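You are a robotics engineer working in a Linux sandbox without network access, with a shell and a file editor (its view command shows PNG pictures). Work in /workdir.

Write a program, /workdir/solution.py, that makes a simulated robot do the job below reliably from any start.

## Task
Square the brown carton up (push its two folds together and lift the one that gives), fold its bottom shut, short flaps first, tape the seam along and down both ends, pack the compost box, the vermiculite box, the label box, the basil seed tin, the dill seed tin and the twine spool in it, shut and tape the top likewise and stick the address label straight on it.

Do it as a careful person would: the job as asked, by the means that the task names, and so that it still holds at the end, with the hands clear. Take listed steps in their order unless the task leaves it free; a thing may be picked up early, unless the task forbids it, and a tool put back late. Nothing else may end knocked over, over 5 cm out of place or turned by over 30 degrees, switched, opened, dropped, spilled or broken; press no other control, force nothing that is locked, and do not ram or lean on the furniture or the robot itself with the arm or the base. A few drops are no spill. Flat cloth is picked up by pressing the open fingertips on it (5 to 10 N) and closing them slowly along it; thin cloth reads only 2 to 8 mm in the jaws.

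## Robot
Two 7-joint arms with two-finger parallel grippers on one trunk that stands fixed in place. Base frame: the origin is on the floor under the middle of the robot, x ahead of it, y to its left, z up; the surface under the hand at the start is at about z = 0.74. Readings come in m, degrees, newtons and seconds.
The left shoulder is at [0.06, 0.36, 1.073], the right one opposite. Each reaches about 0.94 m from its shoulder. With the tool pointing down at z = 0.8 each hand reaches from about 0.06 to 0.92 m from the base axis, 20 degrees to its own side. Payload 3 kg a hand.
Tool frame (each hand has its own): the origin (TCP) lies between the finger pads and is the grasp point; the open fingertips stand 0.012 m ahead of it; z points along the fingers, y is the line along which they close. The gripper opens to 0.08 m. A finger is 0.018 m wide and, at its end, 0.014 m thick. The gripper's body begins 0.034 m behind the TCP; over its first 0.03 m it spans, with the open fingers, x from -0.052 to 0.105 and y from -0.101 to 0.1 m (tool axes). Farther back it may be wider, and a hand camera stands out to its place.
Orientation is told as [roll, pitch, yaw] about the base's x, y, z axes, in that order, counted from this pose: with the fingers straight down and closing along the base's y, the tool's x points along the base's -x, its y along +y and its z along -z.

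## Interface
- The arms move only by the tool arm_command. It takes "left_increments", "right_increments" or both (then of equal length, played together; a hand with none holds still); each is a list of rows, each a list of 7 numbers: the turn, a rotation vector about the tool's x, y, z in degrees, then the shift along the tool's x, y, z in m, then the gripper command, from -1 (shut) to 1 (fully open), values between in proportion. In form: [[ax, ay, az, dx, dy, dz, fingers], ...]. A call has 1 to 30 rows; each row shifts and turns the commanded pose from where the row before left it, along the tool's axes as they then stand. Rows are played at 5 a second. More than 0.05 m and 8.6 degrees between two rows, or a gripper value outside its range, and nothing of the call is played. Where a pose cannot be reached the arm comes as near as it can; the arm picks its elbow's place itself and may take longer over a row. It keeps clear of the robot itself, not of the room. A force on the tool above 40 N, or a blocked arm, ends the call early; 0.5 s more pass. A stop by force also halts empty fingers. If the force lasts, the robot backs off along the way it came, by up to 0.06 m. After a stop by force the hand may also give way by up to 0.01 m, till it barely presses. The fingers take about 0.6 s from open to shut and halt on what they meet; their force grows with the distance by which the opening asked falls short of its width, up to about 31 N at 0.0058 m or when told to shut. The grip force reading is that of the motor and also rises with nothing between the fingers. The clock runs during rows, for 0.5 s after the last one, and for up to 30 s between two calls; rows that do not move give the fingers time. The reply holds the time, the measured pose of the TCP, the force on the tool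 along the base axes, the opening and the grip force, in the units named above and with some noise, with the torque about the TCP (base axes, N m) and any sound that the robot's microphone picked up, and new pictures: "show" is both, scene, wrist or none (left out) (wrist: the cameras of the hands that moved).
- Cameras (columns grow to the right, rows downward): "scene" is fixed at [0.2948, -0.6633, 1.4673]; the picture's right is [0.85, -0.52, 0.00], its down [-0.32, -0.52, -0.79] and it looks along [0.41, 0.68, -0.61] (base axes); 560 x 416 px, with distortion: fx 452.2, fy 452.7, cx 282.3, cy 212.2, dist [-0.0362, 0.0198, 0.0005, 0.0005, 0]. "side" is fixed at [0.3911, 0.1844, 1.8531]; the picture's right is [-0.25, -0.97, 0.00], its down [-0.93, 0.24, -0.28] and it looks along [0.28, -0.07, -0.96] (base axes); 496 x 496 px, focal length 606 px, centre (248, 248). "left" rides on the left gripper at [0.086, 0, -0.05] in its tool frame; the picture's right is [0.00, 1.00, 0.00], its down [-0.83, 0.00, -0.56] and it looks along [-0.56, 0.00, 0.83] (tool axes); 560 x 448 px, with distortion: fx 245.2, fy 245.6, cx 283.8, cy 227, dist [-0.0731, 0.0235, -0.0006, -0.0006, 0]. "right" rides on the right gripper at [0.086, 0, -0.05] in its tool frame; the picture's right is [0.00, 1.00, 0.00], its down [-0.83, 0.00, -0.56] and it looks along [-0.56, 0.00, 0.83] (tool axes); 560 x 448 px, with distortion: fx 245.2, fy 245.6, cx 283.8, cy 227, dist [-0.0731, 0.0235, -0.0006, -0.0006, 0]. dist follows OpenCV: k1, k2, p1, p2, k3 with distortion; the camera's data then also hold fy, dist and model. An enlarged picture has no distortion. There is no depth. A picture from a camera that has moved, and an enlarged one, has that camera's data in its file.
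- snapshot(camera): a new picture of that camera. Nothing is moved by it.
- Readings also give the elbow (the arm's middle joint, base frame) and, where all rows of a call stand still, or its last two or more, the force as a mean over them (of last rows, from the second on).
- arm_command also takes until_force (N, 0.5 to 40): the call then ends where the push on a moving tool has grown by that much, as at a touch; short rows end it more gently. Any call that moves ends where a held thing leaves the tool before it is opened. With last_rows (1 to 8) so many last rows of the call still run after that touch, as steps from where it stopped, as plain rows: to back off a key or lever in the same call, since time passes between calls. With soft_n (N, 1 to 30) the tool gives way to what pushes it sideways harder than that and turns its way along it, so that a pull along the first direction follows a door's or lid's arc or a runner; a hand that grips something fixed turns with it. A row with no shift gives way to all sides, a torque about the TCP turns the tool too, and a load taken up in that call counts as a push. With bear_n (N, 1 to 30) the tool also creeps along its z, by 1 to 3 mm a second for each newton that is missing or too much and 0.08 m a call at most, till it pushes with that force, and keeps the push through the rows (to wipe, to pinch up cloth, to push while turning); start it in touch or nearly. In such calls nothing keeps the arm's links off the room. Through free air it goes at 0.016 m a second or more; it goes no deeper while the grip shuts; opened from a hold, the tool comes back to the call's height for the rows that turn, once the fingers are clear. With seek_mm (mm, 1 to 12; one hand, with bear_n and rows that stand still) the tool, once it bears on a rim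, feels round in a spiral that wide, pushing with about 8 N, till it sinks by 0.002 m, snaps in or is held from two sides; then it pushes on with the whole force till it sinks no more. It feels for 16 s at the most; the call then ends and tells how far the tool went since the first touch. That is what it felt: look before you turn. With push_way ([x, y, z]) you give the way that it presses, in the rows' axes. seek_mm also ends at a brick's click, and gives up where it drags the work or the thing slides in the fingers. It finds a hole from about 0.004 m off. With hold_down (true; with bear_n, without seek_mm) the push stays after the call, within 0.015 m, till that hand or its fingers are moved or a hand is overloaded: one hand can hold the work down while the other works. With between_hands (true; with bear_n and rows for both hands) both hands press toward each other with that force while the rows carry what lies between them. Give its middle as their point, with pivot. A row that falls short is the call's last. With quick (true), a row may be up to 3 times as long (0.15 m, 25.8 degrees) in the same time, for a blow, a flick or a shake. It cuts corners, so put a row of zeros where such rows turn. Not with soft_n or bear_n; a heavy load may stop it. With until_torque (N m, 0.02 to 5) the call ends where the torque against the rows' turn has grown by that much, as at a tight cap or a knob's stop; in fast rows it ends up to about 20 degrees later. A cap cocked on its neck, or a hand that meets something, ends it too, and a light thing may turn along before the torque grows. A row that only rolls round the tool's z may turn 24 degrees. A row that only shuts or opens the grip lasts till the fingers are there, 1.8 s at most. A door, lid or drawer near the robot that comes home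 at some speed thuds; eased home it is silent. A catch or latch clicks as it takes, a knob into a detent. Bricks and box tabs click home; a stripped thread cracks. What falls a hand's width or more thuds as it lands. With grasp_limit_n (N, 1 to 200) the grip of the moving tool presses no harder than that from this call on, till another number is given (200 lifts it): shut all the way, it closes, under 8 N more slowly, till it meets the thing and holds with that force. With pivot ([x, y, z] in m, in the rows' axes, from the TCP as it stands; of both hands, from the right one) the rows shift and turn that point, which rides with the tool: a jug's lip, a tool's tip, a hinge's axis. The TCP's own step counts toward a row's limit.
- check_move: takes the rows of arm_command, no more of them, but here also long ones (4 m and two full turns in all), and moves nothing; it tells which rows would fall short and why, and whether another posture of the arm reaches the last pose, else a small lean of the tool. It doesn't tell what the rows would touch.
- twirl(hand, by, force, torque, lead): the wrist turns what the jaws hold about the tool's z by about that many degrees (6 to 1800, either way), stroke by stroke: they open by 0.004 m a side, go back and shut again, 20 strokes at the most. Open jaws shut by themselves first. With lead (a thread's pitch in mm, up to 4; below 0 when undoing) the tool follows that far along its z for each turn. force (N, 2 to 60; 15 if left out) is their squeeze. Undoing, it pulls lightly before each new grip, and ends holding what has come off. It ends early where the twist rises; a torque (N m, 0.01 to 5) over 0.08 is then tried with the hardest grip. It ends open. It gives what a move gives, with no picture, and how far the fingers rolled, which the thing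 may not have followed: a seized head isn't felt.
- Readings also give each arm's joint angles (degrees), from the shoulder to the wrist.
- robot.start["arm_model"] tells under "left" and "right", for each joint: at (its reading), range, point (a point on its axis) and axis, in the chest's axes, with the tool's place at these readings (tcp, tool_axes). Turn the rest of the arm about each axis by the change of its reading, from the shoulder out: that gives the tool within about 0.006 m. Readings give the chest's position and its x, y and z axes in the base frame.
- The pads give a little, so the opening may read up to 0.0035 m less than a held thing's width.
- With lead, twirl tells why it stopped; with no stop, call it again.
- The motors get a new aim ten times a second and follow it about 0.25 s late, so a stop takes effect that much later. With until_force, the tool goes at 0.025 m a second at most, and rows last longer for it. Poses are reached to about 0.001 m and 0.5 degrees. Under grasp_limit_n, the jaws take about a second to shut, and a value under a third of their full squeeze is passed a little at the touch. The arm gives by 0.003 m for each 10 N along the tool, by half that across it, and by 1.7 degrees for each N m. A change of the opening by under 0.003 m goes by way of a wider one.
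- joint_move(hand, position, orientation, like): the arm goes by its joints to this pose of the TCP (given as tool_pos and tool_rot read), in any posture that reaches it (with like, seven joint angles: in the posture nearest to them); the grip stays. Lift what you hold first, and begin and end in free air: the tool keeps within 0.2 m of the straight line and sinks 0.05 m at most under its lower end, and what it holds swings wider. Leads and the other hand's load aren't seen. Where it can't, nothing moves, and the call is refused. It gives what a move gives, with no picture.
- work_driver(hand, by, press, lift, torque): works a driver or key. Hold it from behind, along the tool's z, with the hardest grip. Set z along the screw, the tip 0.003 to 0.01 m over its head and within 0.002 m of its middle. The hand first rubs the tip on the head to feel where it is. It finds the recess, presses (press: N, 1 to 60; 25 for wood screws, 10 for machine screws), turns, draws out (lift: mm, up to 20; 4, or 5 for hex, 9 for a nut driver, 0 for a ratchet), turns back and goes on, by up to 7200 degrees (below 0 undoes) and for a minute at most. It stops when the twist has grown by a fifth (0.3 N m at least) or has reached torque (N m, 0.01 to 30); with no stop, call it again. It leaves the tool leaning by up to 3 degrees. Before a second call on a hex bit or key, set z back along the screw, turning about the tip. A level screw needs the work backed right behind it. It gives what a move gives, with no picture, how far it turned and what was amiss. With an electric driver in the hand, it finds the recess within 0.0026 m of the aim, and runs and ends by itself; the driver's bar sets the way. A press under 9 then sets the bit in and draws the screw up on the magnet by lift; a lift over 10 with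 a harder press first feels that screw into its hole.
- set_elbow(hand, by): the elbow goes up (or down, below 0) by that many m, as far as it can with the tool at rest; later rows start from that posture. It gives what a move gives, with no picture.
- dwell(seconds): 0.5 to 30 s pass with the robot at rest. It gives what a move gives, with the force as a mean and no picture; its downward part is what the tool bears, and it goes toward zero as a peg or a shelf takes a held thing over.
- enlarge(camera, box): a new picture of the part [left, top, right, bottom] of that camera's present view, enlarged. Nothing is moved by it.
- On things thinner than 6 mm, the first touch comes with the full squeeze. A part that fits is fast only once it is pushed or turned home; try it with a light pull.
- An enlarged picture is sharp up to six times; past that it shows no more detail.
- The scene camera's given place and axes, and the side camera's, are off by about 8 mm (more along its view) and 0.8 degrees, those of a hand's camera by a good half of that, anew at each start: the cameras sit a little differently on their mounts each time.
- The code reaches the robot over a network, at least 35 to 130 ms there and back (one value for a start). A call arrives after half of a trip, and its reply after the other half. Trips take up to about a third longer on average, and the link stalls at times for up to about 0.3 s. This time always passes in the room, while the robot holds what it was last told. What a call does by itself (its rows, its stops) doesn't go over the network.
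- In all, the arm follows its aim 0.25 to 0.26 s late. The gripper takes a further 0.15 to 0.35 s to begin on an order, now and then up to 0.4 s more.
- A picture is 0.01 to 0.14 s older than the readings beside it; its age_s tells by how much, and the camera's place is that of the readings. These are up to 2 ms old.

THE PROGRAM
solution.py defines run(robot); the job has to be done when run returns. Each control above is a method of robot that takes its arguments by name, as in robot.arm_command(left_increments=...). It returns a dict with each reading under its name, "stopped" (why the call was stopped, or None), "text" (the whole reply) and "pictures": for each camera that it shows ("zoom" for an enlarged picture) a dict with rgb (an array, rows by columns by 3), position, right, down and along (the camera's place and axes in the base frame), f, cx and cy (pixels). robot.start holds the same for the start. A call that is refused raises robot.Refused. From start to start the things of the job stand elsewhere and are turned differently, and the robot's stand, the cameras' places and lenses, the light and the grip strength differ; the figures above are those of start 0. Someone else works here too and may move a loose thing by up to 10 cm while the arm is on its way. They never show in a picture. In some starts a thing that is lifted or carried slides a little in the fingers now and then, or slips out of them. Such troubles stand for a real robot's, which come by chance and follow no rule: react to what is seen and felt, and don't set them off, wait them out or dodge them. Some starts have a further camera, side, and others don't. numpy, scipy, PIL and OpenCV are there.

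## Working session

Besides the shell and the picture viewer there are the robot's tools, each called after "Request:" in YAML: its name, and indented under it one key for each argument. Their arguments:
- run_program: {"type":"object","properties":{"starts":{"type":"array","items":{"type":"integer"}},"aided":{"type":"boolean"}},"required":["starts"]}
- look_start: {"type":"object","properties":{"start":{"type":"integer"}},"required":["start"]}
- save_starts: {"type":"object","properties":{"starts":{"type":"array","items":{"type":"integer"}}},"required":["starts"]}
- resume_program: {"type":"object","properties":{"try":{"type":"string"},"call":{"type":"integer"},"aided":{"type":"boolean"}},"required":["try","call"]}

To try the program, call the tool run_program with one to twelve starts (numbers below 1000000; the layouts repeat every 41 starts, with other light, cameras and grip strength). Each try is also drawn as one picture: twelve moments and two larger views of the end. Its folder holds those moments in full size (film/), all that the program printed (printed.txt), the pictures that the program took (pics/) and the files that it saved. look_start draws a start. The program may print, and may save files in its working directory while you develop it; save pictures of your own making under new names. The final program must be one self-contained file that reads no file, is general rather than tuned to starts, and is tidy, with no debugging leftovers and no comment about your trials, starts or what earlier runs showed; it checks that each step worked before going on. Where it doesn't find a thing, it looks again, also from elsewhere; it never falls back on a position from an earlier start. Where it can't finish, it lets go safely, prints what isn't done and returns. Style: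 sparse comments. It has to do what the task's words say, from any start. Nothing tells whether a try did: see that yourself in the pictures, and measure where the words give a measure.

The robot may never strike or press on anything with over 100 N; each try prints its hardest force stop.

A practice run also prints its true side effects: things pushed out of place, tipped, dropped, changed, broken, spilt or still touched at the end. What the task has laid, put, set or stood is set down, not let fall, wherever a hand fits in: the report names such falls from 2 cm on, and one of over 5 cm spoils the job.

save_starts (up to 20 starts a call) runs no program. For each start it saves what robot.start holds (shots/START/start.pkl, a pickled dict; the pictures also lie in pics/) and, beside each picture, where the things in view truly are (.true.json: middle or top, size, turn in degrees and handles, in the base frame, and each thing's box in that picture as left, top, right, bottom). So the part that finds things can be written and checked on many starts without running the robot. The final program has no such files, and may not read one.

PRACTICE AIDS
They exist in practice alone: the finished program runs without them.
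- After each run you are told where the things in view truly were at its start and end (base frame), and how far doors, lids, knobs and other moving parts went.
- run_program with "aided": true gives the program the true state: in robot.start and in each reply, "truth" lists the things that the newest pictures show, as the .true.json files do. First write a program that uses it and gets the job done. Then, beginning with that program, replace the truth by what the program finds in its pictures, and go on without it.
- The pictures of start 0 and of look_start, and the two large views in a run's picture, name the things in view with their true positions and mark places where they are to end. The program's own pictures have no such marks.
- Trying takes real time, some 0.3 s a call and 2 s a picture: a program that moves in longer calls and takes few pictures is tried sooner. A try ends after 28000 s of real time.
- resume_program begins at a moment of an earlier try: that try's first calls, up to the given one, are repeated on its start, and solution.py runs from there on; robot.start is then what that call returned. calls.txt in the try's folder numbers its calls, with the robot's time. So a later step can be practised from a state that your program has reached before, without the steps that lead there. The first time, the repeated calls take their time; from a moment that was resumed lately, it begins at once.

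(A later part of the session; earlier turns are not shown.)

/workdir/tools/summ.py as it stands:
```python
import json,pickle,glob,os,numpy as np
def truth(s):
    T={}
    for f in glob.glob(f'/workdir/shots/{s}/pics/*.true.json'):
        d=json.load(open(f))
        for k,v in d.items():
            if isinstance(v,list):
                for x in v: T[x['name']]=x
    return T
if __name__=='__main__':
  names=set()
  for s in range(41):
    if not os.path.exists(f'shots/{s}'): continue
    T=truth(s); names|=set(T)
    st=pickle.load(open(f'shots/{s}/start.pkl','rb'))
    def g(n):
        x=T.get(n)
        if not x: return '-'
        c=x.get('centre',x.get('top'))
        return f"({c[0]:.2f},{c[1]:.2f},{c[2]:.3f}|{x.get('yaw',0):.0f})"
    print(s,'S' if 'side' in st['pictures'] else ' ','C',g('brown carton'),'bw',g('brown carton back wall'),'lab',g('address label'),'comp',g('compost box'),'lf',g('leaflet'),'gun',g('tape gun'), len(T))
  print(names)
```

```bash
cd /workdir; sed -n 1,330p src/f_job.py
```

```text
# ---------------------------------------------------------------- hand poses at the carton

def facing(d):
    """Gives each hand the one of the two opposite directions that lies on its side."""
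    d = d if d[1] + 0.3 * d[0] > 0 else -d
    return {'left': d, 'right': -d}


def on_flap(hinge, out, angle, radius, lean, inside=False):
    """Fingertips on a flap's outer or inner face, so far from its hinge."""
    R = leaning(out, lean)
    along = cos(angle) * Z - sin(angle) * out
    normal = (-1 if inside else 1) * (sin(angle) * Z + cos(angle) * out)
    if inside == (angle > -lean) and angle != -lean:
        edge = hinge + FLAP * along + (FLAP - radius) * R[:, 2]
        return outer_tip_at(edge, R, 0.03) if inside else inner_tip_at(edge + CARD * normal, R, 0.03)
    clear = 0.009 * abs(R[:, 0] @ normal) + (0 if inside else CARD)
    return hinge + radius * along + clear * normal - TIP * R[:, 2], R, 0.03


def folding(hinge, out, angle, radius, lean):
    return on_flap(hinge, out, angle, np.interp(angle, (-40, 0, 80), (0.056, 0.052, radius)),
                   np.interp(angle, (0, 60), (0, lean)))


def steps(start, end, by):
    return [*np.arange(start, end, by), end]


def gun_pose(roller, along, tilt):
    """The hand's pose with the roller at a point and the handle tilted from upright toward along."""
    handle, roll = sin(tilt) * along + cos(tilt) * Z, sin(tilt) * Z - cos(tilt) * along
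    R = frame(np.cross(handle, roll) * cos(GUN_PITCH) - handle * sin(GUN_PITCH), -handle)
    return roller + GUN_GRIP * handle + 0.034 * roll, R


def pinching(tip, toward, dip):
    R = frame(toward * cos(dip) - Z * sin(dip), np.cross(toward, Z))
    return tip - TIP * R[:, 2], R


# ---------------------------------------------------------------- the job

SURVEYS = [[((0.36, 0.25, 1.17), (0.62, 0.25), (0, 1)), ((0.5, 0.4, 1.17), (0.68, 0.22), (1, 1)),
            ((0.66, 0.46, 1.17), (0.62, 0.16), (1, 0)), ((0.72, 0.24, 1.17), (0.5, 0.2), (0, -1)),
            ((0.5, 0.24, 1.15), (0.46, 0.2), (1, -1))],
           [((0.4, 0.2, 1.16), (0.45, 0.42), (-1, 1)), ((0.6, 0.38, 1.16), (0.85, 0.4), (0, 1)),
            ((0.62, 0.22, 1.17), (0.8, 0.1), (1, 1)), ((0.36, 0.3, 1.17), (0.38, 0.12), (1, 0))]]
RETRIES = 3


class Job:
    def __init__(self, robot):
        self.arms = Arms(robot)
        self.flat, self.gun, self.label, self.leaflet, self.goods = make_things()
        self.carton = Carton()
        self.bare = dict.fromkeys(HANDS)
        self.table = self.stand = self.gun_home = self.front = None
        self.zones, self.packed = [], []

    # ------------------------------------------------------------ looking

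    def view(self, hand):
        picture = self.arms.robot.snapshot(camera=hand)['pictures'][hand]
        view = View(picture, self.arms.mount[hand], self.arms.gap(hand), self.bare[hand])
        self.bare[hand] = view.bare
        return view

    def look(self, goals):
        self.arms.travel(goals, self.height(), hold=1)
        return [self.view(h) for h in goals]

    def height(self):
        """The height at which the fingers clear all but the leaflet."""
        if self.carton.pose is None:
            return 0.92
        return max(1.0, placed(np.vstack(self.carton.bodies()), self.carton.pose)[:, 2].max() + 0.085)

    def rest(self, *hands):
        goals = {h: (vec(0.4, 0.4 * SIDE[h], 1.08), leaning(SIDE[h] * Y, 0)) for h in hands}
        self.arms.travel({h: g for h, g in goals.items()}, self.height())
        for hand in hands:
            self.arms.untwist(hand)

    def scan(self, poses):
        self.arms.go({h: [(level(p, max(1.12, p[2])), R, OPEN)] for h, (p, R) in self.arms.aim.items()})
        views = []
        for eye, target, right in poses:
            views += self.look({h: looking(vec(*eye) * (1, m, 1), vec(target[0], m * target[1], TABLE),
                                           vec(m * right[0], right[1], 0)) for h, m in SIDE.items()})
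        return views

    def others(self, thing=None):
        box = self.flat if self.carton.pose is None else self.carton
        things = [box, self.gun, self.label, self.leaflet] + [g for g in self.goods if g not in self.packed]
        return [t for t in things if t is not thing and t.pose is not None]

    def survey(self):
        things = [self.flat, self.gun, self.label, self.leaflet] + self.goods
        mounts, views = list(self.arms.mount.values()), []
        for poses in SURVEYS:
            views += self.scan(poses)
            bare = bare_cells(views)
            self.table = bare[hull(bare), :2]
            for thing in things:
                if thing.pose is None and find(thing, views, self.table, taken=self.others(), tolerance=5):
                    if thing is self.flat:
                        fit([thing], views, (10, 5), mounts)
            fit([t for t in self.others() if t is not self.leaflet], views, (6, 4, 3), mounts)
            if all(t.pose is not None for t in things):
                break
        for hand in HANDS:
            self.arms.resync(hand)
        missing = [t.name for t in things if t.pose is None]
        if missing:
            raise Failed('not found: ' + ', '.join(missing))
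        self.gun_home = self.gun.pose

    def overhead(self, hand, place, height):
        out = unit(level(place - SHOULDER[hand], 0))
        eye = level(SHOULDER[hand] + out * min(0.58, dist(level(place - SHOULDER[hand], 0)) - 0.1), height)
        return looking(eye, level(place, TABLE), np.cross(Z, out))

    def locate(self, thing, hand, views=None):
        """Finds a thing again: in the given pictures, else from above its last place, else from all round."""
        def spot(views, near):
            return (follow(thing, views) and (near is not None or not thing.sided)
                    or find(thing, views, self.table, near, self.others(thing)))

        if views and spot(views, thing.pose):
            return
        if spot(self.look({hand: self.overhead(hand, thing.centre(), 1.14)}), thing.pose):
            return
        if not any(spot(self.scan(poses), None) for poses in SURVEYS):
            raise Failed(f'the {thing.name} is not to be found')

    def measure(self, hands=HANDS):
        """Looks at the carton from both sides; returns its middle, its axis and its cross axis."""
        box = self.flat if self.carton.pose is None else self.carton
        middle = box.centre(0 if box is self.flat else box.middle)
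        views = self.look({h: (*looking(level(middle + 0.29 * SIDE[h] * Y, max(1.14, middle[2] + 0.33)),
                                        middle + 0.05 * Z, SIDE[h] * X), OPEN) for h in hands})
        if not (follow(box, views) or find(box, views, self.table, box.pose, self.others(box))):
            raise Failed('the carton is not as it should be')
        return box.centre(middle[2] - TABLE), box.axis(), np.cross(Z, box.axis())

    # ------------------------------------------------------------ handling things

    def grasps(self, thing, packing=False):
        return [GUN_GRASP] if thing is self.gun else good_grasps(thing, packing)

    def take(self, thing, hand, grasp):
        """Grips and lifts a thing; False if it is no longer where the grasp was planned for."""
        arms, planned = self.arms, thing.pose
        pose = hand_pose(planned, grasp)
        lift = (0.07 if thing is not self.gun else 0.1) - grasp.spot[2]
        arms.travel({hand: shifted(pose, lift * Z)}, self.height(), hold=1)
        self.locate(thing, hand, [self.view(hand)])
        if dist(thing.pose[:2], planned[:2]) > 0.012 or thing.period and abs(wrap(thing.pose[2] - planned[2])) > 10:
            return False
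        pose = hand_pose(thing.pose, grasp)
        arms.travel({hand: shifted(pose, (lift - 0.015) * Z)}, min(self.height(), arms.aim[hand][0][2] - 0.03))
        if not arms.move(hand, pose, until_force=6):
            arms.grip(hand, SHUT)
            if -0.007 < arms.gap(hand) - grasp.width < 0.003:
                arms.shift(hand, 0.02 * Z, 0.07 * Z, step=0.025)
                return True
            arms.grip(hand, grasp.opening)
        arms.shift(hand, 0.07 * Z, step=0.025)
        return False

    def set_down(self, thing, hand, grasp, place):
        arms = self.arms
        p, R, opening = hand_pose(place, grasp)
        arms.travel({hand: (p + 0.06 * Z, R)}, self.height())
        arms.move(hand, (p + 0.022 * Z, R), step=0.02)
        arms.move(hand, (p - 0.006 * Z, R), step=0.004, until_force=2.5)
        arms.grip(hand, opening, 3)
        arms.shift(hand, 0.02 * Z, 0.08 * Z)
        thing.pose = place

    def free_place(self, thing, hand, grasp, near, zones, spacing):
        """The pose nearest to the given one in which the thing keeps off the zones and other things."""
        others = self.others(thing)
        shapes, obstacles = [t.footprint() for t in others], walls(others)
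        spins = range(0, 360, 30) if thing.period else (0,)
        places = [near + (x, y, spin) for x in np.arange(-30, 31) * 0.015 for y in np.arange(-36, 37) * 0.015 for spin in spins]
        places.sort(key=lambda p: dist(p[:2], near[:2]) + abs(wrap(p[2] - near[2])) / 1000)
        points = np.array(places)
        inside = (depth_in(self.table, points) > 0.02) & (np.max([depth_in(s, points) for s in zones + shapes], 0) < 0)
        for place in points[inside]:
            shape = thing.footprint(place)
            if (all(apart(shape, zone) > 0.015 for zone in zones) and all(apart(shape, s) > spacing for s in shapes)
                    and depth_in(self.table, shape).min() > (0 if thing is self.gun else 0.04)
                    and best_grasp(place, [grasp], obstacles, [hand])
                    and (thing is self.gun or best_grasp(place, self.grasps(thing, True), obstacles))):
                return place
        raise Failed(f'there is no free place for the {thing.name}')

    def put_aside(self, thing):
        choice = best_grasp(thing.pose, self.grasps(thing), walls(self.others(thing)))
        if choice is None:
            raise Failed(f'no hand gets at the {thing.name}')
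        hand, grasp = choice
        self.make_way(hand)
        if self.take(thing, hand, grasp):
            self.set_down(thing, hand, grasp, self.free_place(thing, hand, grasp, thing.pose, self.zones, 0.035))

    def make_way(self, hand):
        if self.arms.place(OTHER[hand])[1] * SIDE[hand] > -0.35:
            self.rest(OTHER[hand])

    def clear_zones(self):
        for _ in range(14):
            blocking = [t for t in self.others() if (t is self.gun or t in self.goods)
                        and min(apart(zone, t.footprint()) for zone in self.zones) < 0.01]
            if not blocking:
                return
            reachable = [t for t in blocking if best_grasp(t.pose, self.grasps(t), walls(self.others(t)))]
            self.put_aside((reachable or blocking)[0])
        raise Failed('the work place could not be cleared')

    # ------------------------------------------------------------ squaring

    def bring_flat(self):
        """Slides the flat carton, under the fingertips of both hands, to where there is room to open it."""
        arms, flat = self.arms, self.flat
        for _ in range(RETRIES + 1):
            self.stand, goal, lag, self.zones = plan_work(flat, [self.gun] + self.goods, [self.label, self.leaflet], self.table)
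            self.clear_zones()
            planned, sign = flat.pose, {h: np.sign(d @ heading(goal[2])) for h, d in facing(heading(goal[2])).items()}

            def over(pose, hand, z):
                out = sign[hand] * heading(pose[2])
                return level(pose, z) + 0.12 * out, leaning(out, 0), 0.06

            views = self.look({h: over(flat.pose, h, TABLE + 0.12) for h in HANDS})
            self.locate(flat, 'left', views)
            if dist(flat.pose[:2], planned[:2]) > 0.015 or abs(wrap(flat.pose[2] - planned[2])) > 6:
                continue
            arms.travel({h: over(flat.pose, h, TABLE + 0.036) for h in HANDS}, min(arms.place(h)[2] for h in HANDS) - 0.01)
            for hand in HANDS:
                arms.shift(hand, -0.022 * Z, until_force=4)
            z = {h: arms.place(h)[2] - 0.003 for h in HANDS}
            arms.go({h: [over(flat.pose, h, z[h])] for h in HANDS}, hold=1)
            arms.go({h: [over(p, h, z[h]) for p in drag_path(flat.pose, goal, lag)] for h in HANDS}, step=0.02, sweep=5)
            arms.go({h: arms.by(h, 0.02 * Z, 0.11 * Z) for h in HANDS}, hold=1)
            flat.pose = goal
            self.locate(flat, 'left', [self.view(h) for h in HANDS])
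            if dist(flat.pose[:2], goal[:2]) < 0.02 and abs(wrap(flat.pose[2] - goal[2])) < 8:
                return
        raise Failed('the flat carton did not slide to the work place')

    def wall_pusher(self, crease, u):
        """The pose of the hand that raises the end wall, by that wall's angle."""
        near = min((np.cross(Z, u), np.cross(u, Z)), key=lambda v: v[0])

        def pose(angle):
            squeeze = np.interp(angle, (2.3, 3, 5, 10, 20, 40, 75), (0.004, 0.008, 0.011, 0.011, 0.008, 0.003, 0))
            lean = np.interp(angle, (10, 55, 68, 95, 110), (20, 20, 7, 7, 0))
            z, across = -Z * cos(lean) - u * sin(lean), u * cos(lean) - Z * sin(lean)
            fold = crease + 0.1495 * (cos(angle) * u + sin(angle) * Z)
            if angle < 68:
                inset = np.interp(angle, (10, 30), (0, 0.003))
                p = fold + (CARD * sin(angle) - squeeze) * u - 0.02 * across - (TIP - inset) * z
            else:
                sink = np.interp(angle, (70, 85, 100, 120), (0, 0.003, 0.003, 0.0005))
                p = fold + (CARD - squeeze - 0.04 * cos(lean)) * u + (CARD - sink) * Z + 0.02 * across - TIP * z
            return p, frame(z, near), 0.04

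        return pose

    def square_up(self):
        """One hand stops the lower fold; the other pushes the fold that gives and lifts it past upright."""
        arms, c, u = self.arms, self.flat.centre(), self.flat.axis()
        still = 'left' if u[1] < 0 else 'right'
        mover = OTHER[still]
        push = self.wall_pusher(c + 0.0295 * u + CARD * Z, u)
        stop = inner_tip_at(c - 0.192 * u + CARD * Z, leaning(-u, 8), 0.06)
        beside = shifted(push(2.3), 0.017 * u - 0.0005 * Z)
        arms.travel({still: shifted(stop, 0.03 * Z), mover: shifted(beside, 0.03 * Z)}, TABLE + 0.1)
        arms.go({still: [shifted(stop, 0.008 * Z)], mover: [beside]}, step=0.012)
        for hand, pose, low in ((still, stop, 0.001), (mover, beside, 0.0042)):
            if not arms.move(hand, shifted(pose, -(low + 0.005) * Z), step=0.002, until_force=2.5):
                raise Failed('the table was not felt')
            felt = arms.place(hand)[2] - (pose[0][2] - low)
            if abs(felt) > 0.005:
                raise Failed('a finger met something beside the carton')
            arms.mount[hand][8] += felt
            arms.resync(hand)
        arms.go({still: [stop, shifted(stop, 0.01 * u)], mover: [beside]})
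        if not arms.move(mover, shifted(beside, -0.026 * u), until_force=4):
            raise Failed('the fold was not felt')
        corner = arms.place(still) + arms.axes(still) @ vec(-0.009, 0, TIP)
        crease = level(corner + 0.2095 * u, TABLE + CARD)
        push = self.wall_pusher(crease, u)

        def stopping(angle):
            lean = np.interp(angle, (30, 60), (8, 28))
            z = max(CARD, 0.018 * sin(lean) + 0.0012)
            back = np.interp(angle, (0, 30, 60, 75), (0, -0.001, 0, -0.0015))
            if angle > 70:
                back = min(back, ((z + 0.0644) * cos(angle) - CARD) / sin(angle) - 0.0126)
            return inner_tip_at(level(corner + back * u, TABLE + z), leaning(-u, lean))

        for angles in ((2.3, 3, 5, 7, 10), range(13, 41, 3), range(43, 65, 3), range(66, 93, 2)):
            arms.go({still: [stopping(a) for a in angles], mover: [push(a) for a in angles]}, hold=2)
        arms.shift(still, -0.02 * u + 0.003 * Z, -0.06 * u + 0.06 * Z, -0.14 * u + 0.16 * Z)
        self.carton.expect(crease - 0.105 * u, bearing(u), HALF_WIDTH)
        self.overbend(mover, push, u, 133)
        for extra in range(1, RETRIES + 1):
            middle, u, _ = self.measure()
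            if self.carton.pose[3] < 9:
                self.front = np.cross(Z, u)
                return
            push, wall = self.wall_pusher(level(middle + 0.105 * u, TABLE + CARD), u), 90 - self.carton.pose[3]
            arms.travel({mover: shifted(push(wall), 0.04 * Z + 0.004 * u)}, self.height())
            arms.move(mover, shifted(push(wall), 0.004 * u), *map(push, steps(wall, 92, 3)), step=0.01)
            self.overbend(mover, push, u, 133 + 3 * extra)
        raise Failed('the carton does not stay square')

    def overbend(self, hand, push, u, angle):
        self.arms.move(hand, *map(push, steps(94, angle, 3)))
        self.arms.wait(7)
        self.arms.move(hand, *map(push, steps(angle - 3, 90, -3)), hold=2)
        self.arms.shift(hand, 0.01 * Z + 0.003 * u, step=0.005)
        self.arms.shift(hand, 0.05 * Z + 0.04 * u)
```

```bash
cd /workdir; sed -n 330,640p src/f_job.py; cat src/z_dev.py tools/build.py tmp/pl.py tools/sv.py
```

```text
    # ------------------------------------------------------------ turning the carton

    def tumble(self, angle, ahead, touch, lead):
        """Lifts the carton between both hands, turns it a quarter about its length and stands it at the work place."""
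        arms, carton = self.arms, self.carton
        start, below = carton.centre(carton.middle), carton.middle
        spin = wrap(self.stand[2] - carton.pose[2], 180)
        u = heading(self.stand[2] - spin)
        touch = touch[0] * np.cross(Z, u) + touch[1] * Z

        def pose(hand, t, gap, lift=0.015):
            whole = turn(Z, spin * t) @ turn(u, angle * t)
            out, up, lean = -SIDE[hand] * u, turn(u, -angle * lead[hand]) @ Z, 20 if hand == 'left' else 45
            middle = level(start + (self.stand - start) * t, TABLE + below * cos(90 * t) + ahead * sin(90 * t) + lift)
            R = whole @ frame(-up * cos(lean) - out * sin(lean), out)
            return inner_tip_at(middle + whole @ (touch + out * (HALF_LENGTH + gap)), R, 0.02)

        times = np.linspace(0, 1, 17)
        arms.go({h: [(*arms.aim[h], 0.02)] for h in HANDS})
        for h in HANDS:
            arms.steer(h, [pose(h, 0, 0.04, 0.1)], [pose(h, 0, 0.03, 0)] + [pose(h, t, 0) for t in times])
        arms.go({h: [pose(h, 0, 0.03, 0.02), pose(h, 0, 0.015, 0)] for h in HANDS})
        gap = -0.002
        for _ in range(4):
            arms.go({h: [pose(h, 0, gap, 0)] for h in HANDS}, step=0.006, hold=2)
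            squeeze = (arms.force('right') - arms.force('left')) @ u / 2
            if squeeze > 6.5 or gap < -0.008:
                break
            gap -= min(0.003, (8.5 - squeeze) / 2400)
        if squeeze < 4:
            arms.go({h: [pose(h, 0, 0.03, 0), pose(h, 0, 0.04, 0.12)] for h in HANDS})
            raise Failed('the carton was not between the hands')
        arms.go({h: [pose(h, t, gap) for t in times] for h in HANDS}, step=0.02)
        arms.go({h: [pose(h, 1, gap, 0), pose(h, 1, 0.01, 0)] for h in HANDS}, step=0.004)
        arms.go({h: [pose(h, 1, 0.03, 0), pose(h, 1, 0.03, 0.12)] for h in HANDS})
        carton.expect(self.stand, self.stand[2], ahead)

    def stand_up(self):
        """Stands the open carton on its top flaps."""
        if self.carton.axis()[1] < 0:
            self.tumble(-90, LONG_HINGE + FLAP, (-0.015, 0.053), {'left': 0.3, 'right': 0.3})
        else:
            self.tumble(90, LONG_HINGE + FLAP, (0.015, 0.053), {'left': 0.5, 'right': 0.6})
        self.measure()

    def turn_over(self):
        lead = {'left': 0.5, 'right': 0.6}
        self.tumble(90, HALF_WIDTH, (0.053, 0.025), lead)
        self.tumble(90, HALF_HEIGHT, (0.015, 0.053), lead)
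        self.measure()

    # ------------------------------------------------------------ flaps

    def frame(self):
        return self.carton.centre(self.carton.middle), self.carton.axis(), np.cross(Z, self.carton.axis())

    def splay(self, angle):
        """Bends both long flaps outward, out of the hands' way."""
        arms, (middle, _, w) = self.arms, self.frame()
        out = facing(w)

        def pose(h, a):
            return on_flap(middle + LONG_HINGE * Z + 0.075 * out[h], out[h], a, 0.055, 22, inside=True)

        arms.travel({h: shifted(pose(h, 10), 0.07 * Z + 0.05 * out[h]) for h in HANDS}, self.height())
        arms.go({h: [shifted(pose(h, 10), 0.04 * Z), pose(h, 10)] for h in HANDS}, step=0.025)
        arms.go({h: [pose(h, a) for a in steps(0, angle, -5)] for h in HANDS}, hold=4)
        arms.go({h: [pose(h, a) for a in range(angle, -20, 10)] + [shifted(pose(h, -25), 0.05 * Z)] for h in HANDS})
        self.carton.pose[6:] = 0.7 * angle + 16

    def fold_pair(self, long, start, end, lean, radius):
        arms, (middle, u, w) = self.arms, self.frame()
        out = facing(w if long else u)
        hinge = {h: middle + (LONG_HINGE * Z + 0.075 * out[h] if long else SHORT_HINGE * Z + 0.105 * out[h]) for h in HANDS}

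        def pose(h, a):
            return folding(hinge[h], out[h], a, radius, lean)

        def above(h, a, off):
            return (level(pose(h, a)[0] + off * out[h], hinge[h][2] + 0.13), *pose(h, a)[1:])

        arms.travel({h: above(h, start, 0.01) for h in HANDS}, self.height())
        arms.go({h: [shifted(pose(h, start), 0.01 * out[h])] for h in HANDS}, step=0.025)
        arms.go({h: [pose(h, a) for a in steps(start, end, 6)] for h in HANDS}, hold=5)
        arms.go({h: [pose(h, a) for a in np.arange(end, 59, -8)] + [above(h, 60, 0.06)] for h in HANDS})

    def shut_bottom(self):
        self.splay(-70)
        self.measure()
        self.fold_pair(False, -10, 154, 18, 0.034)
        self.carton.pose[4:6] = 86
        self.measure()
        self.fold_pair(True, -60, 98, 35, 0.04)
        self.carton.pose[6:] = 49
        middle, u, _ = self.measure()
        R, spot = leaning(-u, 30), middle + HALF_HEIGHT * Z - 0.075 * u
        self.arms.travel({'left': outer_tip_at(spot + 0.09 * Z, R, OPEN)}, self.height())
        self.arms.move('left', outer_tip_at(spot + 0.05 * Z, R), outer_tip_at(spot + 0.002 * Z, R), step=0.008)
        self.hold_flaps(spot, R, 14)
        self.carton.pose[6:] = 90

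    def hold_flaps(self, spot, R, force):
        self.arms.press('left', outer_tip_at(spot - 0.002 * Z, R), force, 8, hold_down=True)
        lowest = self.arms.place('left') + self.arms.axes('left') @ vec(0.009, 0, TIP)
        if not -0.012 < lowest[2] - spot[2] < 0.005:
            raise Failed('the flaps do not lie flat')

    def shut_top(self):
        """The short flaps spring back over the goods, so one hand holds while the other folds."""
        arms = self.arms
        self.measure()
        self.fold_pair(False, -8, 106, 18, 0.045)
        self.carton.pose[4:6] = 55
        middle, u, w = self.measure()
        out, rim, top = facing(w), middle + LONG_HINGE * Z, middle + HALF_HEIGHT * Z

        def pose(h, a):
            return folding(rim + 0.075 * out[h] + (0.06 if h == 'right' else -0.02) * u, out[h], a, 0.04, 35)

        def fold(h):
            p, R, gap = pose(h, -82)
            arms.fly({h: [(level(p + 0.02 * out[h], rim[2] + 0.13), R, gap), (p + 0.015 * out[h], R)]})
            arms.move(h, *[pose(h, a) for a in steps(-82, 97, 6)], hold=2)

        holding = inner_tip_at(rim + 0.045 * w + 0.006 * Z, leaning(w, 25), OPEN)
        arms.travel({'left': shifted(holding, 0.07 * Z)}, self.height())
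        arms.move('left', holding, step=0.01, hold=1)
        fold('right')
        arms.move('left', shifted(holding, 0.054 * Z + 0.02 * w), shifted(holding, 0.094 * Z + 0.08 * w))
        fold('left')
        arms.move('left', *[pose('left', a) for a in range(90, 10, -8)], shifted(pose('left', 18), 0.06 * Z + 0.03 * w))
        R, spot = leaning(-u, 30), top - 0.075 * u
        arms.fly({'left': [outer_tip_at(spot + 0.045 * w + 0.11 * Z, R, OPEN)]})
        arms.move('left', *[outer_tip_at(spot + side * w + up * Z, R) for side, up in
                            ((0.045, 0.048), (-0.005, 0.048), (-0.005, 0.02), (0, 0.002))], step=0.01)
        self.hold_flaps(spot, R, 14)
        arms.shift('right', 0.03 * Z, 0.15 * Z + 0.1 * u)
        self.carton.pose[4:] = 90

    # ------------------------------------------------------------ tape

    def tape(self):
        """Runs the tape up one end, along the seam and down the other end, while the left hand holds the flaps."""
        arms, gun = self.arms, self.gun
        middle, u, w = self.measure(['right'])
        for _ in range(RETRIES + 1):
            if self.take(gun, 'right', GUN_GRASP):
                break
        else:
            raise Failed('the tape gun could not be gripped')
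        arms.shift('right', 0.16 * Z)
        top = middle + HALF_HEIGHT * Z
        first, last = top + HALF_LENGTH * u, top - HALF_LENGTH * u

        def at(edge, ahead, up, tilt):
            return gun_pose(edge - ahead * u + up * Z, -u, tilt)

        arms.steer('right', [at(first, -0.08, 0.06, -15)],
                   [at(first, -0.03, -0.05, -15), at(first, -0.012, 0.012, -15), at(first, 0.07, 0.012, -10),
                    at(first, 0.14, 0.012, 15), at(last, 0, 0.012, 40), at(last, 0.012, 0, 60),
                    at(last, 0.012, -0.05, 60), at(last, 0.012, -0.06, 40)], -85)
        arms.move('right', at(first, -0.028, -0.05, -15), step=0.02, hold=2)
        if not arms.move('right', at(first, 0.01, -0.05, -15), step=0.002, until_force=1.5):
            raise Failed('the roller did not meet the carton')
        felt = ((arms.aim['right'][0] - at(first, -0.012, -0.05, -15)[0]) @ u) * u
        first, last = first + felt, last + felt
        arms.move('right', at(first, -0.006, -0.05, -15), step=0.003, hold=3)
        arms.move('right', at(first, -0.006, -0.006, -15), step=0.005, hold=2)
        arms.move('right', *[at(first, ahead, up, -15) for ahead, up in
                             ((-0.009, 0.002), (-0.009, 0.009), (-0.005, 0.015), (0.002, 0.015), (0.005, 0.0105))], step=0.004)
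        arms.press('right', arms.aim['right'], 6, 3)
        arms.press('right', shifted(arms.aim['right'], -0.06 * u), 6, 2, step=0.004)

        R, spot = leaning(w, 35), top + 0.066 * w
        arms.shift('left', 0.02 * Z, step=0.005)
        arms.move('left', *arms.by('left', 0.06 * Z - 0.05 * u),
                  (outer_tip_at(spot + 0.06 * Z + 0.08 * w - 0.15 * u, R)[0], leaning(unit(w - u), 35)),
                  outer_tip_at(spot + 0.05 * Z + 0.04 * w, R), outer_tip_at(spot + 0.006 * Z, R))
        self.hold_flaps(spot, R, 16)
        tilt = -15
        for ahead, next_tilt in ((0.09, -8), (0.12, 2), (0.15, 14), (0.18, 26), (0.21, 38)):
            up = arms.place('right')[2] - at(first, 0, 0, tilt)[0][2]
            tilt = next_tilt
            arms.press('right', at(first, ahead, up, tilt), 6, 3, step=0.006, sweep=2)
        arms.move('right', *[at(last, *p) for p in ((0.002, 0.011, 45), (0.008, 0.008, 52), (0.0115, 0.001, 60),
                                                    (0.0105, -0.008, 65), (0.008, -0.012, 65), (0.007, -0.03, 65),
                                                    (0.007, -0.058, 65))], step=0.004, sweep=2, hold=2)
        for ahead, tilt in ((0.0125, 55), (0.013, 45), (0.0125, 41), (0.014, 37)):
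            arms.move('right', at(last, ahead, -0.058, tilt), step=0.006, sweep=2, hold=2)
            if 'snap' in arms.heard:
                break
        arms.move('right', at(last, 0.035, -0.055, 41), step=0.01)
        arms.shift('left', 0.03 * Z, step=0.01)
        arms.shift('left', 0.12 * Z + 0.06 * w)
        self.rest('left')
        arms.move('right', at(last, 0.035, 0.03, 41), gun_pose(top + 0.07 * Z - 0.03 * w, -u, 10), step=0.03)

        place = gun.pose
        if self.carton.middle == HALF_HEIGHT:
            place = self.free_place(gun, 'right', GUN_GRASP, self.gun_home, [self.carton.footprint()], 0)
        down = hand_pose(place, GUN_GRASP)[:2]
        arms.steer('right', [at(first, -0.1, 0.1, -10), shifted(down, 0.28 * Z)], [down], 0)
        self.set_down(gun, 'right', GUN_GRASP, place)
        self.rest('right')
        self.measure()

    # ------------------------------------------------------------ packing

    def open_top(self):
        self.splay(-135)
        self.measure()

    def pack(self):
        for good in self.goods:
            for _ in range(2 * RETRIES):
                if good not in self.packed:
                    self.pack_one(good)
            if good not in self.packed:
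                raise Failed(f'the {good.name} could not be packed')

    def pack_one(self, good):
        arms = self.arms
        choice = best_grasp(good.pose, self.grasps(good, True), walls(self.others(good)))
        if choice is None:
            self.put_aside(good)
            return
        hand, grasp = choice
        self.make_way(hand)
        if not self.take(good, hand, grasp):
            return
        middle, u, w = self.frame()
        spot, R = middle + good.slot[0] * u + good.slot[1] * w, leaning(-np.sign(good.slot[0]) * u, 0)
        rim = middle[2] + LONG_HINGE
        arms.travel({hand: (level(spot, self.height()), R)}, self.height())
        arms.move(hand, (level(spot, rim), R), step=0.03)
        arms.move(hand, (level(spot, rim - 0.045), R), step=0.004, until_force=4)
        arms.grip(hand, grasp.width + 0.006)
        arms.move(hand, (level(spot, self.height()), R))
        self.packed.append(good)

    # ------------------------------------------------------------ label

    def stick_label(self):
        """Peels the label off by its overhanging end, lowers it onto the front flap and presses it down."""
        arms, label = self.arms, self.label
        middle, u, w = self.frame()
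        spot = middle + (HALF_HEIGHT - 0.0005) * Z + 0.036 * np.sign(self.front @ w) * w
        self.rest('left')

        def end(ahead, up):
            return pinching(label.centre(0.08 + up) + (ahead - 0.043) * label.axis(), label.axis(), 45)

        arms.travel({'right': (*end(-0.05, 0.06), 0.03)}, self.height(), hold=1)
        self.locate(label, 'right', [self.view('right')])
        arms.travel({'right': end(-0.04, 0.002)}, arms.place('right')[2] - 0.01)
        arms.move('right', end(0, 0.002), step=0.01, hold=1)
        arms.move('right', (*end(0, -0.003), SHUT), hold=5)
        arms.move('right', end(0, 0.01), end(0.005, 0.035), end(0.01, 0.065), end(0, 0.105), end(-0.04, 0.145), step=0.01)

        def lowering(angle):
            dip = max(angle, 45)
            free = 0.105 * (1 - math.radians(dip - angle) ** 2 / 10)
            return pinching(spot - 0.057 * u + free * (cos(angle) * u + sin(angle) * Z), -u, dip)

        R = leaning(-u, 25)
        arms.fly({'right': [pinching(spot - 0.057 * u + 0.14 * Z, -u, 90)]}, hold=4)
        arms.move('right', shifted(lowering(75), 0.02 * Z), step=0.01, hold=2)
        arms.move('right', lowering(75), step=0.004, hold=2)
        arms.move('right', *map(lowering, steps(70, 14, -5)), hold=2)
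        arms.travel({'left': outer_tip_at(spot - 0.04 * u + 0.05 * Z, R, 0.03)}, self.height())
        arms.move('left', outer_tip_at(spot - 0.04 * u + 0.008 * Z, R), step=0.02)
        arms.move('left', outer_tip_at(spot - 0.04 * u - 0.003 * Z, R), step=0.004, hold=2)
        arms.grip('right', 0.012, 5)
        arms.shift('right', 0.04 * u, step=0.004)
        arms.shift('right', 0.1 * Z + 0.08 * u)
        for ahead in (0.047, 0.025, 0.005, -0.015, -0.035, -0.05):
            arms.move('left', *arms.by('left', 0.015 * Z), outer_tip_at(spot - ahead * u + 0.01 * Z, R))
            arms.move('left', outer_tip_at(spot - ahead * u - 0.003 * Z, R), step=0.005, hold=2)
        arms.shift('left', 0.03 * Z)
        self.measure()

    def steps(self):
        return [('find the things', self.survey), ('make room', self.bring_flat), ('square the carton', self.square_up),
                ('stand it on end', self.stand_up), ('shut its bottom', self.shut_bottom), ('tape its bottom', self.tape),
                ('turn it over', self.turn_over), ('open its top', self.open_top), ('pack the goods', self.pack),
                ('shut its top', self.shut_top), ('tape its top', self.tape), ('stick the label on', self.stick_label)]


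def run(robot):
    job = Job(robot)
    for name, step in job.steps():
        step()


# ==== development harness (not part of the final program)
import pickle, traceback, time as _time, os
_log = open('log.txt', 'w')
def log(*a):
    print(*[np.round(x, 4).tolist() if isinstance(x, np.ndarray) else round(float(x), 4) if isinstance(x, float) else x for x in a], file=_log, flush=True)
class Spy:
    def __init__(s, r, n): s.r = r; s.n = n; s.start = r.start; s.Refused = r.Refused; s.T = {}; s.note(r.start); s.pics = []
    def note(s, out):
        for x in out.get('truth') or []: s.T[x['name']] = dict(x, n=s.n)
    def __getattr__(s, k):
        def call(**kw):
            fr = [f for f in traceback.extract_stack()[:-1] if f.filename == __file__ or f.filename.endswith('solution.py')]
            where = '>'.join(f'{f.name}:{f.lineno}' for f in fr if f.name not in ('run', 'call', 'go', 'move', 'shift', 'fly', 'view', 'look', '<listcomp>', 'wrapped'))[-70:]
            try: out = getattr(s.r, k)(**kw)
            except s.r.Refused as e:
                log('   REFUSED', where, k, str(e)[:160]); raise
            s.n += 1; s.note(out)
            extra = [x for x in out['text'].split('\n') if not any(x.startswith(p) for p in ('t:', 'left_', 'right_', 'stops so far', 'chest', 'right joints', 'left joints'))]
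            if k == 'snapshot':
                s.pics.append((s.n, kw['camera'], out['pictures'][kw['camera']], out.get('truth'), out[kw['camera'] + '_finger_gap']))
                log(s.n, out['t'], where, 'PIC', kw['camera']); return out
            hs = [h for h in HANDS if h + '_increments' in kw or kw.get('hand') == h] or HANDS
            log(s.n, out['t'], where, *[f"|{h[0]} {np.round(out[h + '_tool_pos'], 3).tolist()} F{out[h + '_contact_force']} g{out[h + '_finger_gap']:.3f} q{np.round(out[h + '_joint angles']).astype(int).tolist()}".replace(', ', ',') for h in hs], *(['\n      !', str(extra)[:260]] if extra else []))
            return out
        return call
def true_pose(th, T):
    n = {'flat carton': 'brown carton', 'tape gun': 'red tape gun', 'carton': 'brown carton'}.get(th.name, th.name)
    if n not in T or th.pose is None: return ''
    x = T[n]; c = np.array(x['centre'][:2]); y = x['yaw']
    if th.name == 'flat carton': c = c + .075 * heading(y)[:2]
    if th.name == 'carton' and th.middle != HALF_WIDTH:
        w = heading(y + 90)[:2]; c = c + .07675 * w * np.sign((th.pose[:2] - c) @ w)
    if n == 'red tape gun': y += 180; c = c - .139 * heading(y)[:2] + .0515 * heading(y + 90)[:2]
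    if n == 'address label': y += 90
    fl = ' '.join(sorted(''.join(w[0] for w in k.split()[2:]) + f"={v['now']:.0f}" for k, v in T.items() if 'now' in v and th.name == 'carton' and v['n'] >= x['n'] - 1))
    return f"err(mm,deg) {np.round((th.pose[:2] - c) * 1e3, 1).tolist()} {wrap(th.pose[2] - y, 180):.1f} tilt {x.get('tilt')} age {SPY.n - x['n']} {fl}"
def _wrap(fn):
    def wrapped(thing, views, *a, **k):
        ok = fn(thing, views, *a, **k)
        log('   ', fn.__name__, thing.name, ok, thing.pose if thing.pose is not None else None, np.array(agreement(thing, views)).round(2) if thing.pose is not None else '', true_pose(thing, SPY.T))
        SPY.fits.append((SPY.n, len(views), thing.name, ok, thing.pose, getattr(thing, 'middle', None)))
        return ok
    return wrapped
follow, find = _wrap(follow), _wrap(find)
def run(robot):
    global SPY
    k0, state = 0, None
    if RESUME:
        n0, k0, state = pickle.load(open(RESUME, 'rb'))
    SPY = Spy(robot, n0 if RESUME else 0); SPY.__dict__['fits'] = []
    job = Job(SPY)
    if state:
        arms = state.pop('arms'); job.arms.__dict__.update(arms)
        for t in [job.flat, job.gun, job.label, job.leaflet, job.carton] + job.goods: t.__dict__.update(state['things'][t.name])
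        job.__dict__.update(state['job']); job.packed = [g for g in job.goods if g.name in state['packed']]
    try:
        for k, (name, step) in enumerate(job.steps()):
            if k < k0: continue
            things = [job.flat, job.gun, job.label, job.leaflet, job.carton] + job.goods
            pickle.dump((SPY.n, k, dict(arms={a: v for a, v in job.arms.__dict__.items() if a not in ('robot', 'last')},
                things={t.name: {a: v for a, v in t.__dict__.items() if a in ('pose', 'middle', 'face', 'size', 'parts', 'hold')} for t in things}, packed=[g.name for g in job.packed],
                job={a: v for a, v in job.__dict__.items() if a not in ('arms', 'flat', 'gun', 'label', 'leaflet', 'carton', 'goods', 'packed')})), open(f'state{k}.pkl', 'wb'))
            if k > LAST: break
            log('=====', k, name, 'call', SPY.n); t0 = _time.process_time()
            job.attempt(step) if hasattr(job, 'attempt') else step()
            log('      cpu', round(_time.process_time() - t0, 1))
            if k == 0: log('   mounts', *[m * 1e3 for m in job.arms.mount.values()], *[f'\n      {t.name} {np.round(t.pose, 3).tolist()} {true_pose(t, SPY.T)}' for t in job.others()])
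        else:
            if hasattr(job, 'finish'): job.finish()
    except Exception as e:
        log('FAILED', traceback.format_exc()[-700:]); print('FAILED', name, repr(e))
        for h in HANDS: SPY.snapshot(camera=h)
    pickle.dump((SPY.pics, SPY.fits, job.arms.mount), open('pics.pkl', 'wb'))
import sys,glob,pickle
# build.py final | build.py LAST [RUN STEP]
src=''.join(open(f).read() for f in sorted(glob.glob('/workdir/src/[a-y]_*.py')))
if sys.argv[1]!='final':
    res=None
    if len(sys.argv)>2:
        res=glob.glob(f'/workdir/runs/{sys.argv[2]}')[0]+f'/state{sys.argv[3]}.pkl'; print('resume at call',pickle.load(open(res,'rb'))[0])
    src+=open('/workdir/src/z_dev.py').read()+f'LAST={sys.argv[1]}\nRESUME={res!r}\n'
compile(src,'solution.py','exec'); open('/workdir/solution.py','w').write(src); print(src.count('\n'),'lines')
import sys,glob,time; sys.path.insert(0,'/workdir/tools')
from vt import *
exec(open('/workdir/src/e_plan.py').read()+open('/workdir/src/f_job.py').read())
for s in (2,4,6,9,10,11):
    M,vs,ths,T=survey(s); j=Job.__new__(Job); j.flat,j.gun,j.label,j.leaflet=ths[:4]; j.goods=ths[4:]; j.carton=Carton(); j.packed=[]
    B=bare_cells(vs); j.table=B[hull(B),:2]; t0=time.time()
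    st,goal,lag,z=plan_work(j.flat,[j.gun]+j.goods,[j.label,j.leaflet],j.table); print(s,j.flat.pose,st,goal,lag,round(time.time()-t0,1),[round(min(apart(q,t.footprint()) for q in z),3) for t in(j.label,j.leaflet)])
    for t in [j.gun]+j.goods:
        t0=time.time(); c=best_grasp(t.pose,j.grasps(t,True),walls(j.others(t)))
        if min(apart(q,t.footprint()) for q in z)<.01 or not c:
            h,g=best_grasp(t.pose,j.grasps(t),walls(j.others(t))); p=j.free_place(t,h,g,t.pose,z,.035); print('   ',t.name,t.pose,'pack ok' if c else 'NO PACK GRASP',h,g.bearing,g.pitch,'->',p,round(time.time()-t0,1)); t.pose=p
import pickle,numpy as np,cv2,sys
def load(s,run='042'):
    d=pickle.load(open(f'/workdir/runs/{run}_start{s}/survey.pkl','rb'))
    pics=[];T={}
    for k,r in enumerate(d):
        for h in('left','right'):
            if h in r['pictures']:
                p=dict(r['pictures'][h]); p['cam']=h; p['k']=k; pics.append(p)
        for x in r.get('truth') or []: T[x['name']]=x
    return d,pics,T
def sheet(ims,cols,fn):
    H,W=ims[0].shape[:2]; rows=(len(ims)+cols-1)//cols
    o=np.zeros((rows*H,cols*W,3),np.uint8)
    for i,m in enumerate(ims): o[i//cols*H:i//cols*H+H,i%cols*W:i%cols*W+W]=m
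    cv2.imwrite(fn,o[:,:,::-1])
if __name__=='__main__':
    d,pics,T=load(int(sys.argv[1]))
    sheet([p['rgb'][:380] for p in pics],3,'/workdir/tmp/a.png')
```

```bash
cd /workdir; python3 tools/build.py 4; cat tools/vt.py; cat tmp/lays.py | head -30
```

```text
1572 lines
import sys,time,glob; sys.path.insert(0,'/workdir/tools')
from sv import *
exec(''.join(open(f).read() for f in sorted(glob.glob('/workdir/src/[a-d]_*.py'))))
np.set_printoptions(precision=2,suppress=True,linewidth=170)
def truepose(th,T):
    n={'flat carton':'brown carton','tape gun':'red tape gun'}.get(th.name,th.name)
    if n not in T: return None
    x=T[n]; c=np.array(x['centre'][:2]); y=x['yaw']
    if n=='brown carton': c=c+.0745*heading(y)[:2]
    if n=='red tape gun': y+=180; c=c-.139*heading(y)[:2]+.0515*heading(y+90)[:2]
    if n=='address label': y+=90
    return vec(*c,y)
def err(th,T):
    t=truepose(th,T)
    if t is None or th.pose is None: return None
    d=th.pose[:2]-t[:2]; return vec(d@heading(t[2])[:2]*1e3,d@heading(t[2]+90)[:2]*1e3,wrap(th.pose[2]-t[2],360 if th.name in('flat carton','address label','leaflet') else th.period) if th.period else 0)
def mkviews(d,pics):
    M={h:np.zeros(9) for h in HANDS}; vs=[]; bare={h:None for h in HANDS}
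    for p in pics[2:]:
        v=View(p,M[p['cam']],.08,bare[p['cam']]); v.rgb=p['rgb']; bare[p['cam']]=v.bare; vs.append(v)
    return M,vs
def draw(vs,things,fn,sc=1,cols=3):
    ims=[]
    for v in vs:
        im=cv2.resize(v.rgb,None,fx=sc,fy=sc,interpolation=cv2.INTER_CUBIC); 
        for th in things:
            if th.pose is None: continue
            _,at,n=v.outline(th,th.pose)
            if not len(at): continue
            o=v.edges(th.contrast(v),at,n,8)
            for a,e in zip(at,o): cv2.circle(im,tuple(((a+.5)*sc).astype(int).tolist()),1,(255,255,0) if np.isnan(e) else (0,0,255) if abs(e)<1.5 else (255,0,0),-1)
        ims.append(im[:int(380*sc)])
    sheet(ims,cols,fn)
def survey(s,run='042'):
    d,pics,T=load(s,run); M,vs=mkviews(d,pics)
    flat,gun,label,leaf,goods=make_things()
    B=bare_cells(vs); table=B[hull(B),:2]
    got=[]
    for th in [flat,gun,label,leaf]+goods:
        if find(th,vs,table,taken=got,tolerance=6 if th is flat else 4): got.append(th)
        if th is flat: fit(got,vs,(10,5),list(M.values()))
    fit([t for t in got if t not in(leaf,)],vs,(6,4,3),list(M.values()))
    for th in got: 
        if th is leaf: fit([th],vs,(6,4))
    tl=[]
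    for th in(flat,label,leaf):
        if th.pose is not None:
            a=th.telling(vs); th.pose[2]+=180; tl+=[a,th.telling(vs)]; th.pose[2]-=180
    print('marks',np.round(tl,2))
    return M,vs,[flat,gun,label,leaf]+goods,T
if __name__=='__main__':
    for s in map(int,sys.argv[1:]):
        t0=time.time(); M,vs,ths,T=survey(s)
        print(s,round(time.time()-t0,1),end='')
        print('   ',' | '.join(f"{t.name[:5]} {np.round(err(t,T),1) if err(t,T) is not None else None} {np.round(agreement(t,vs)[0],2) if t.pose is not None else 'MISS'}" for t in ths))
    draw(vs[:9],ths,'/workdir/tmp/a.png')
import sys; sys.path.insert(0,'/workdir/tools')
from summ import truth
import numpy as np
names=['compost box','vermiculite box','label box','basil seed tin','dill seed tin','twine spool']
for s in range(41):
    T=truth(s); o=[]
    for n in names:
        if n not in T: o.append('?'); continue
        c=np.array(T[n]['centre'][:2]); r=min(np.linalg.norm(c-(.06,k*.36)) for k in(1,-1))
        if r>.74: o.append(f"{n[:4]}({c[0]:.2f},{c[1]:.2f}|{T[n]['yaw']:.0f}) r{r:.2f}")
    if o: print(s,*o)
```

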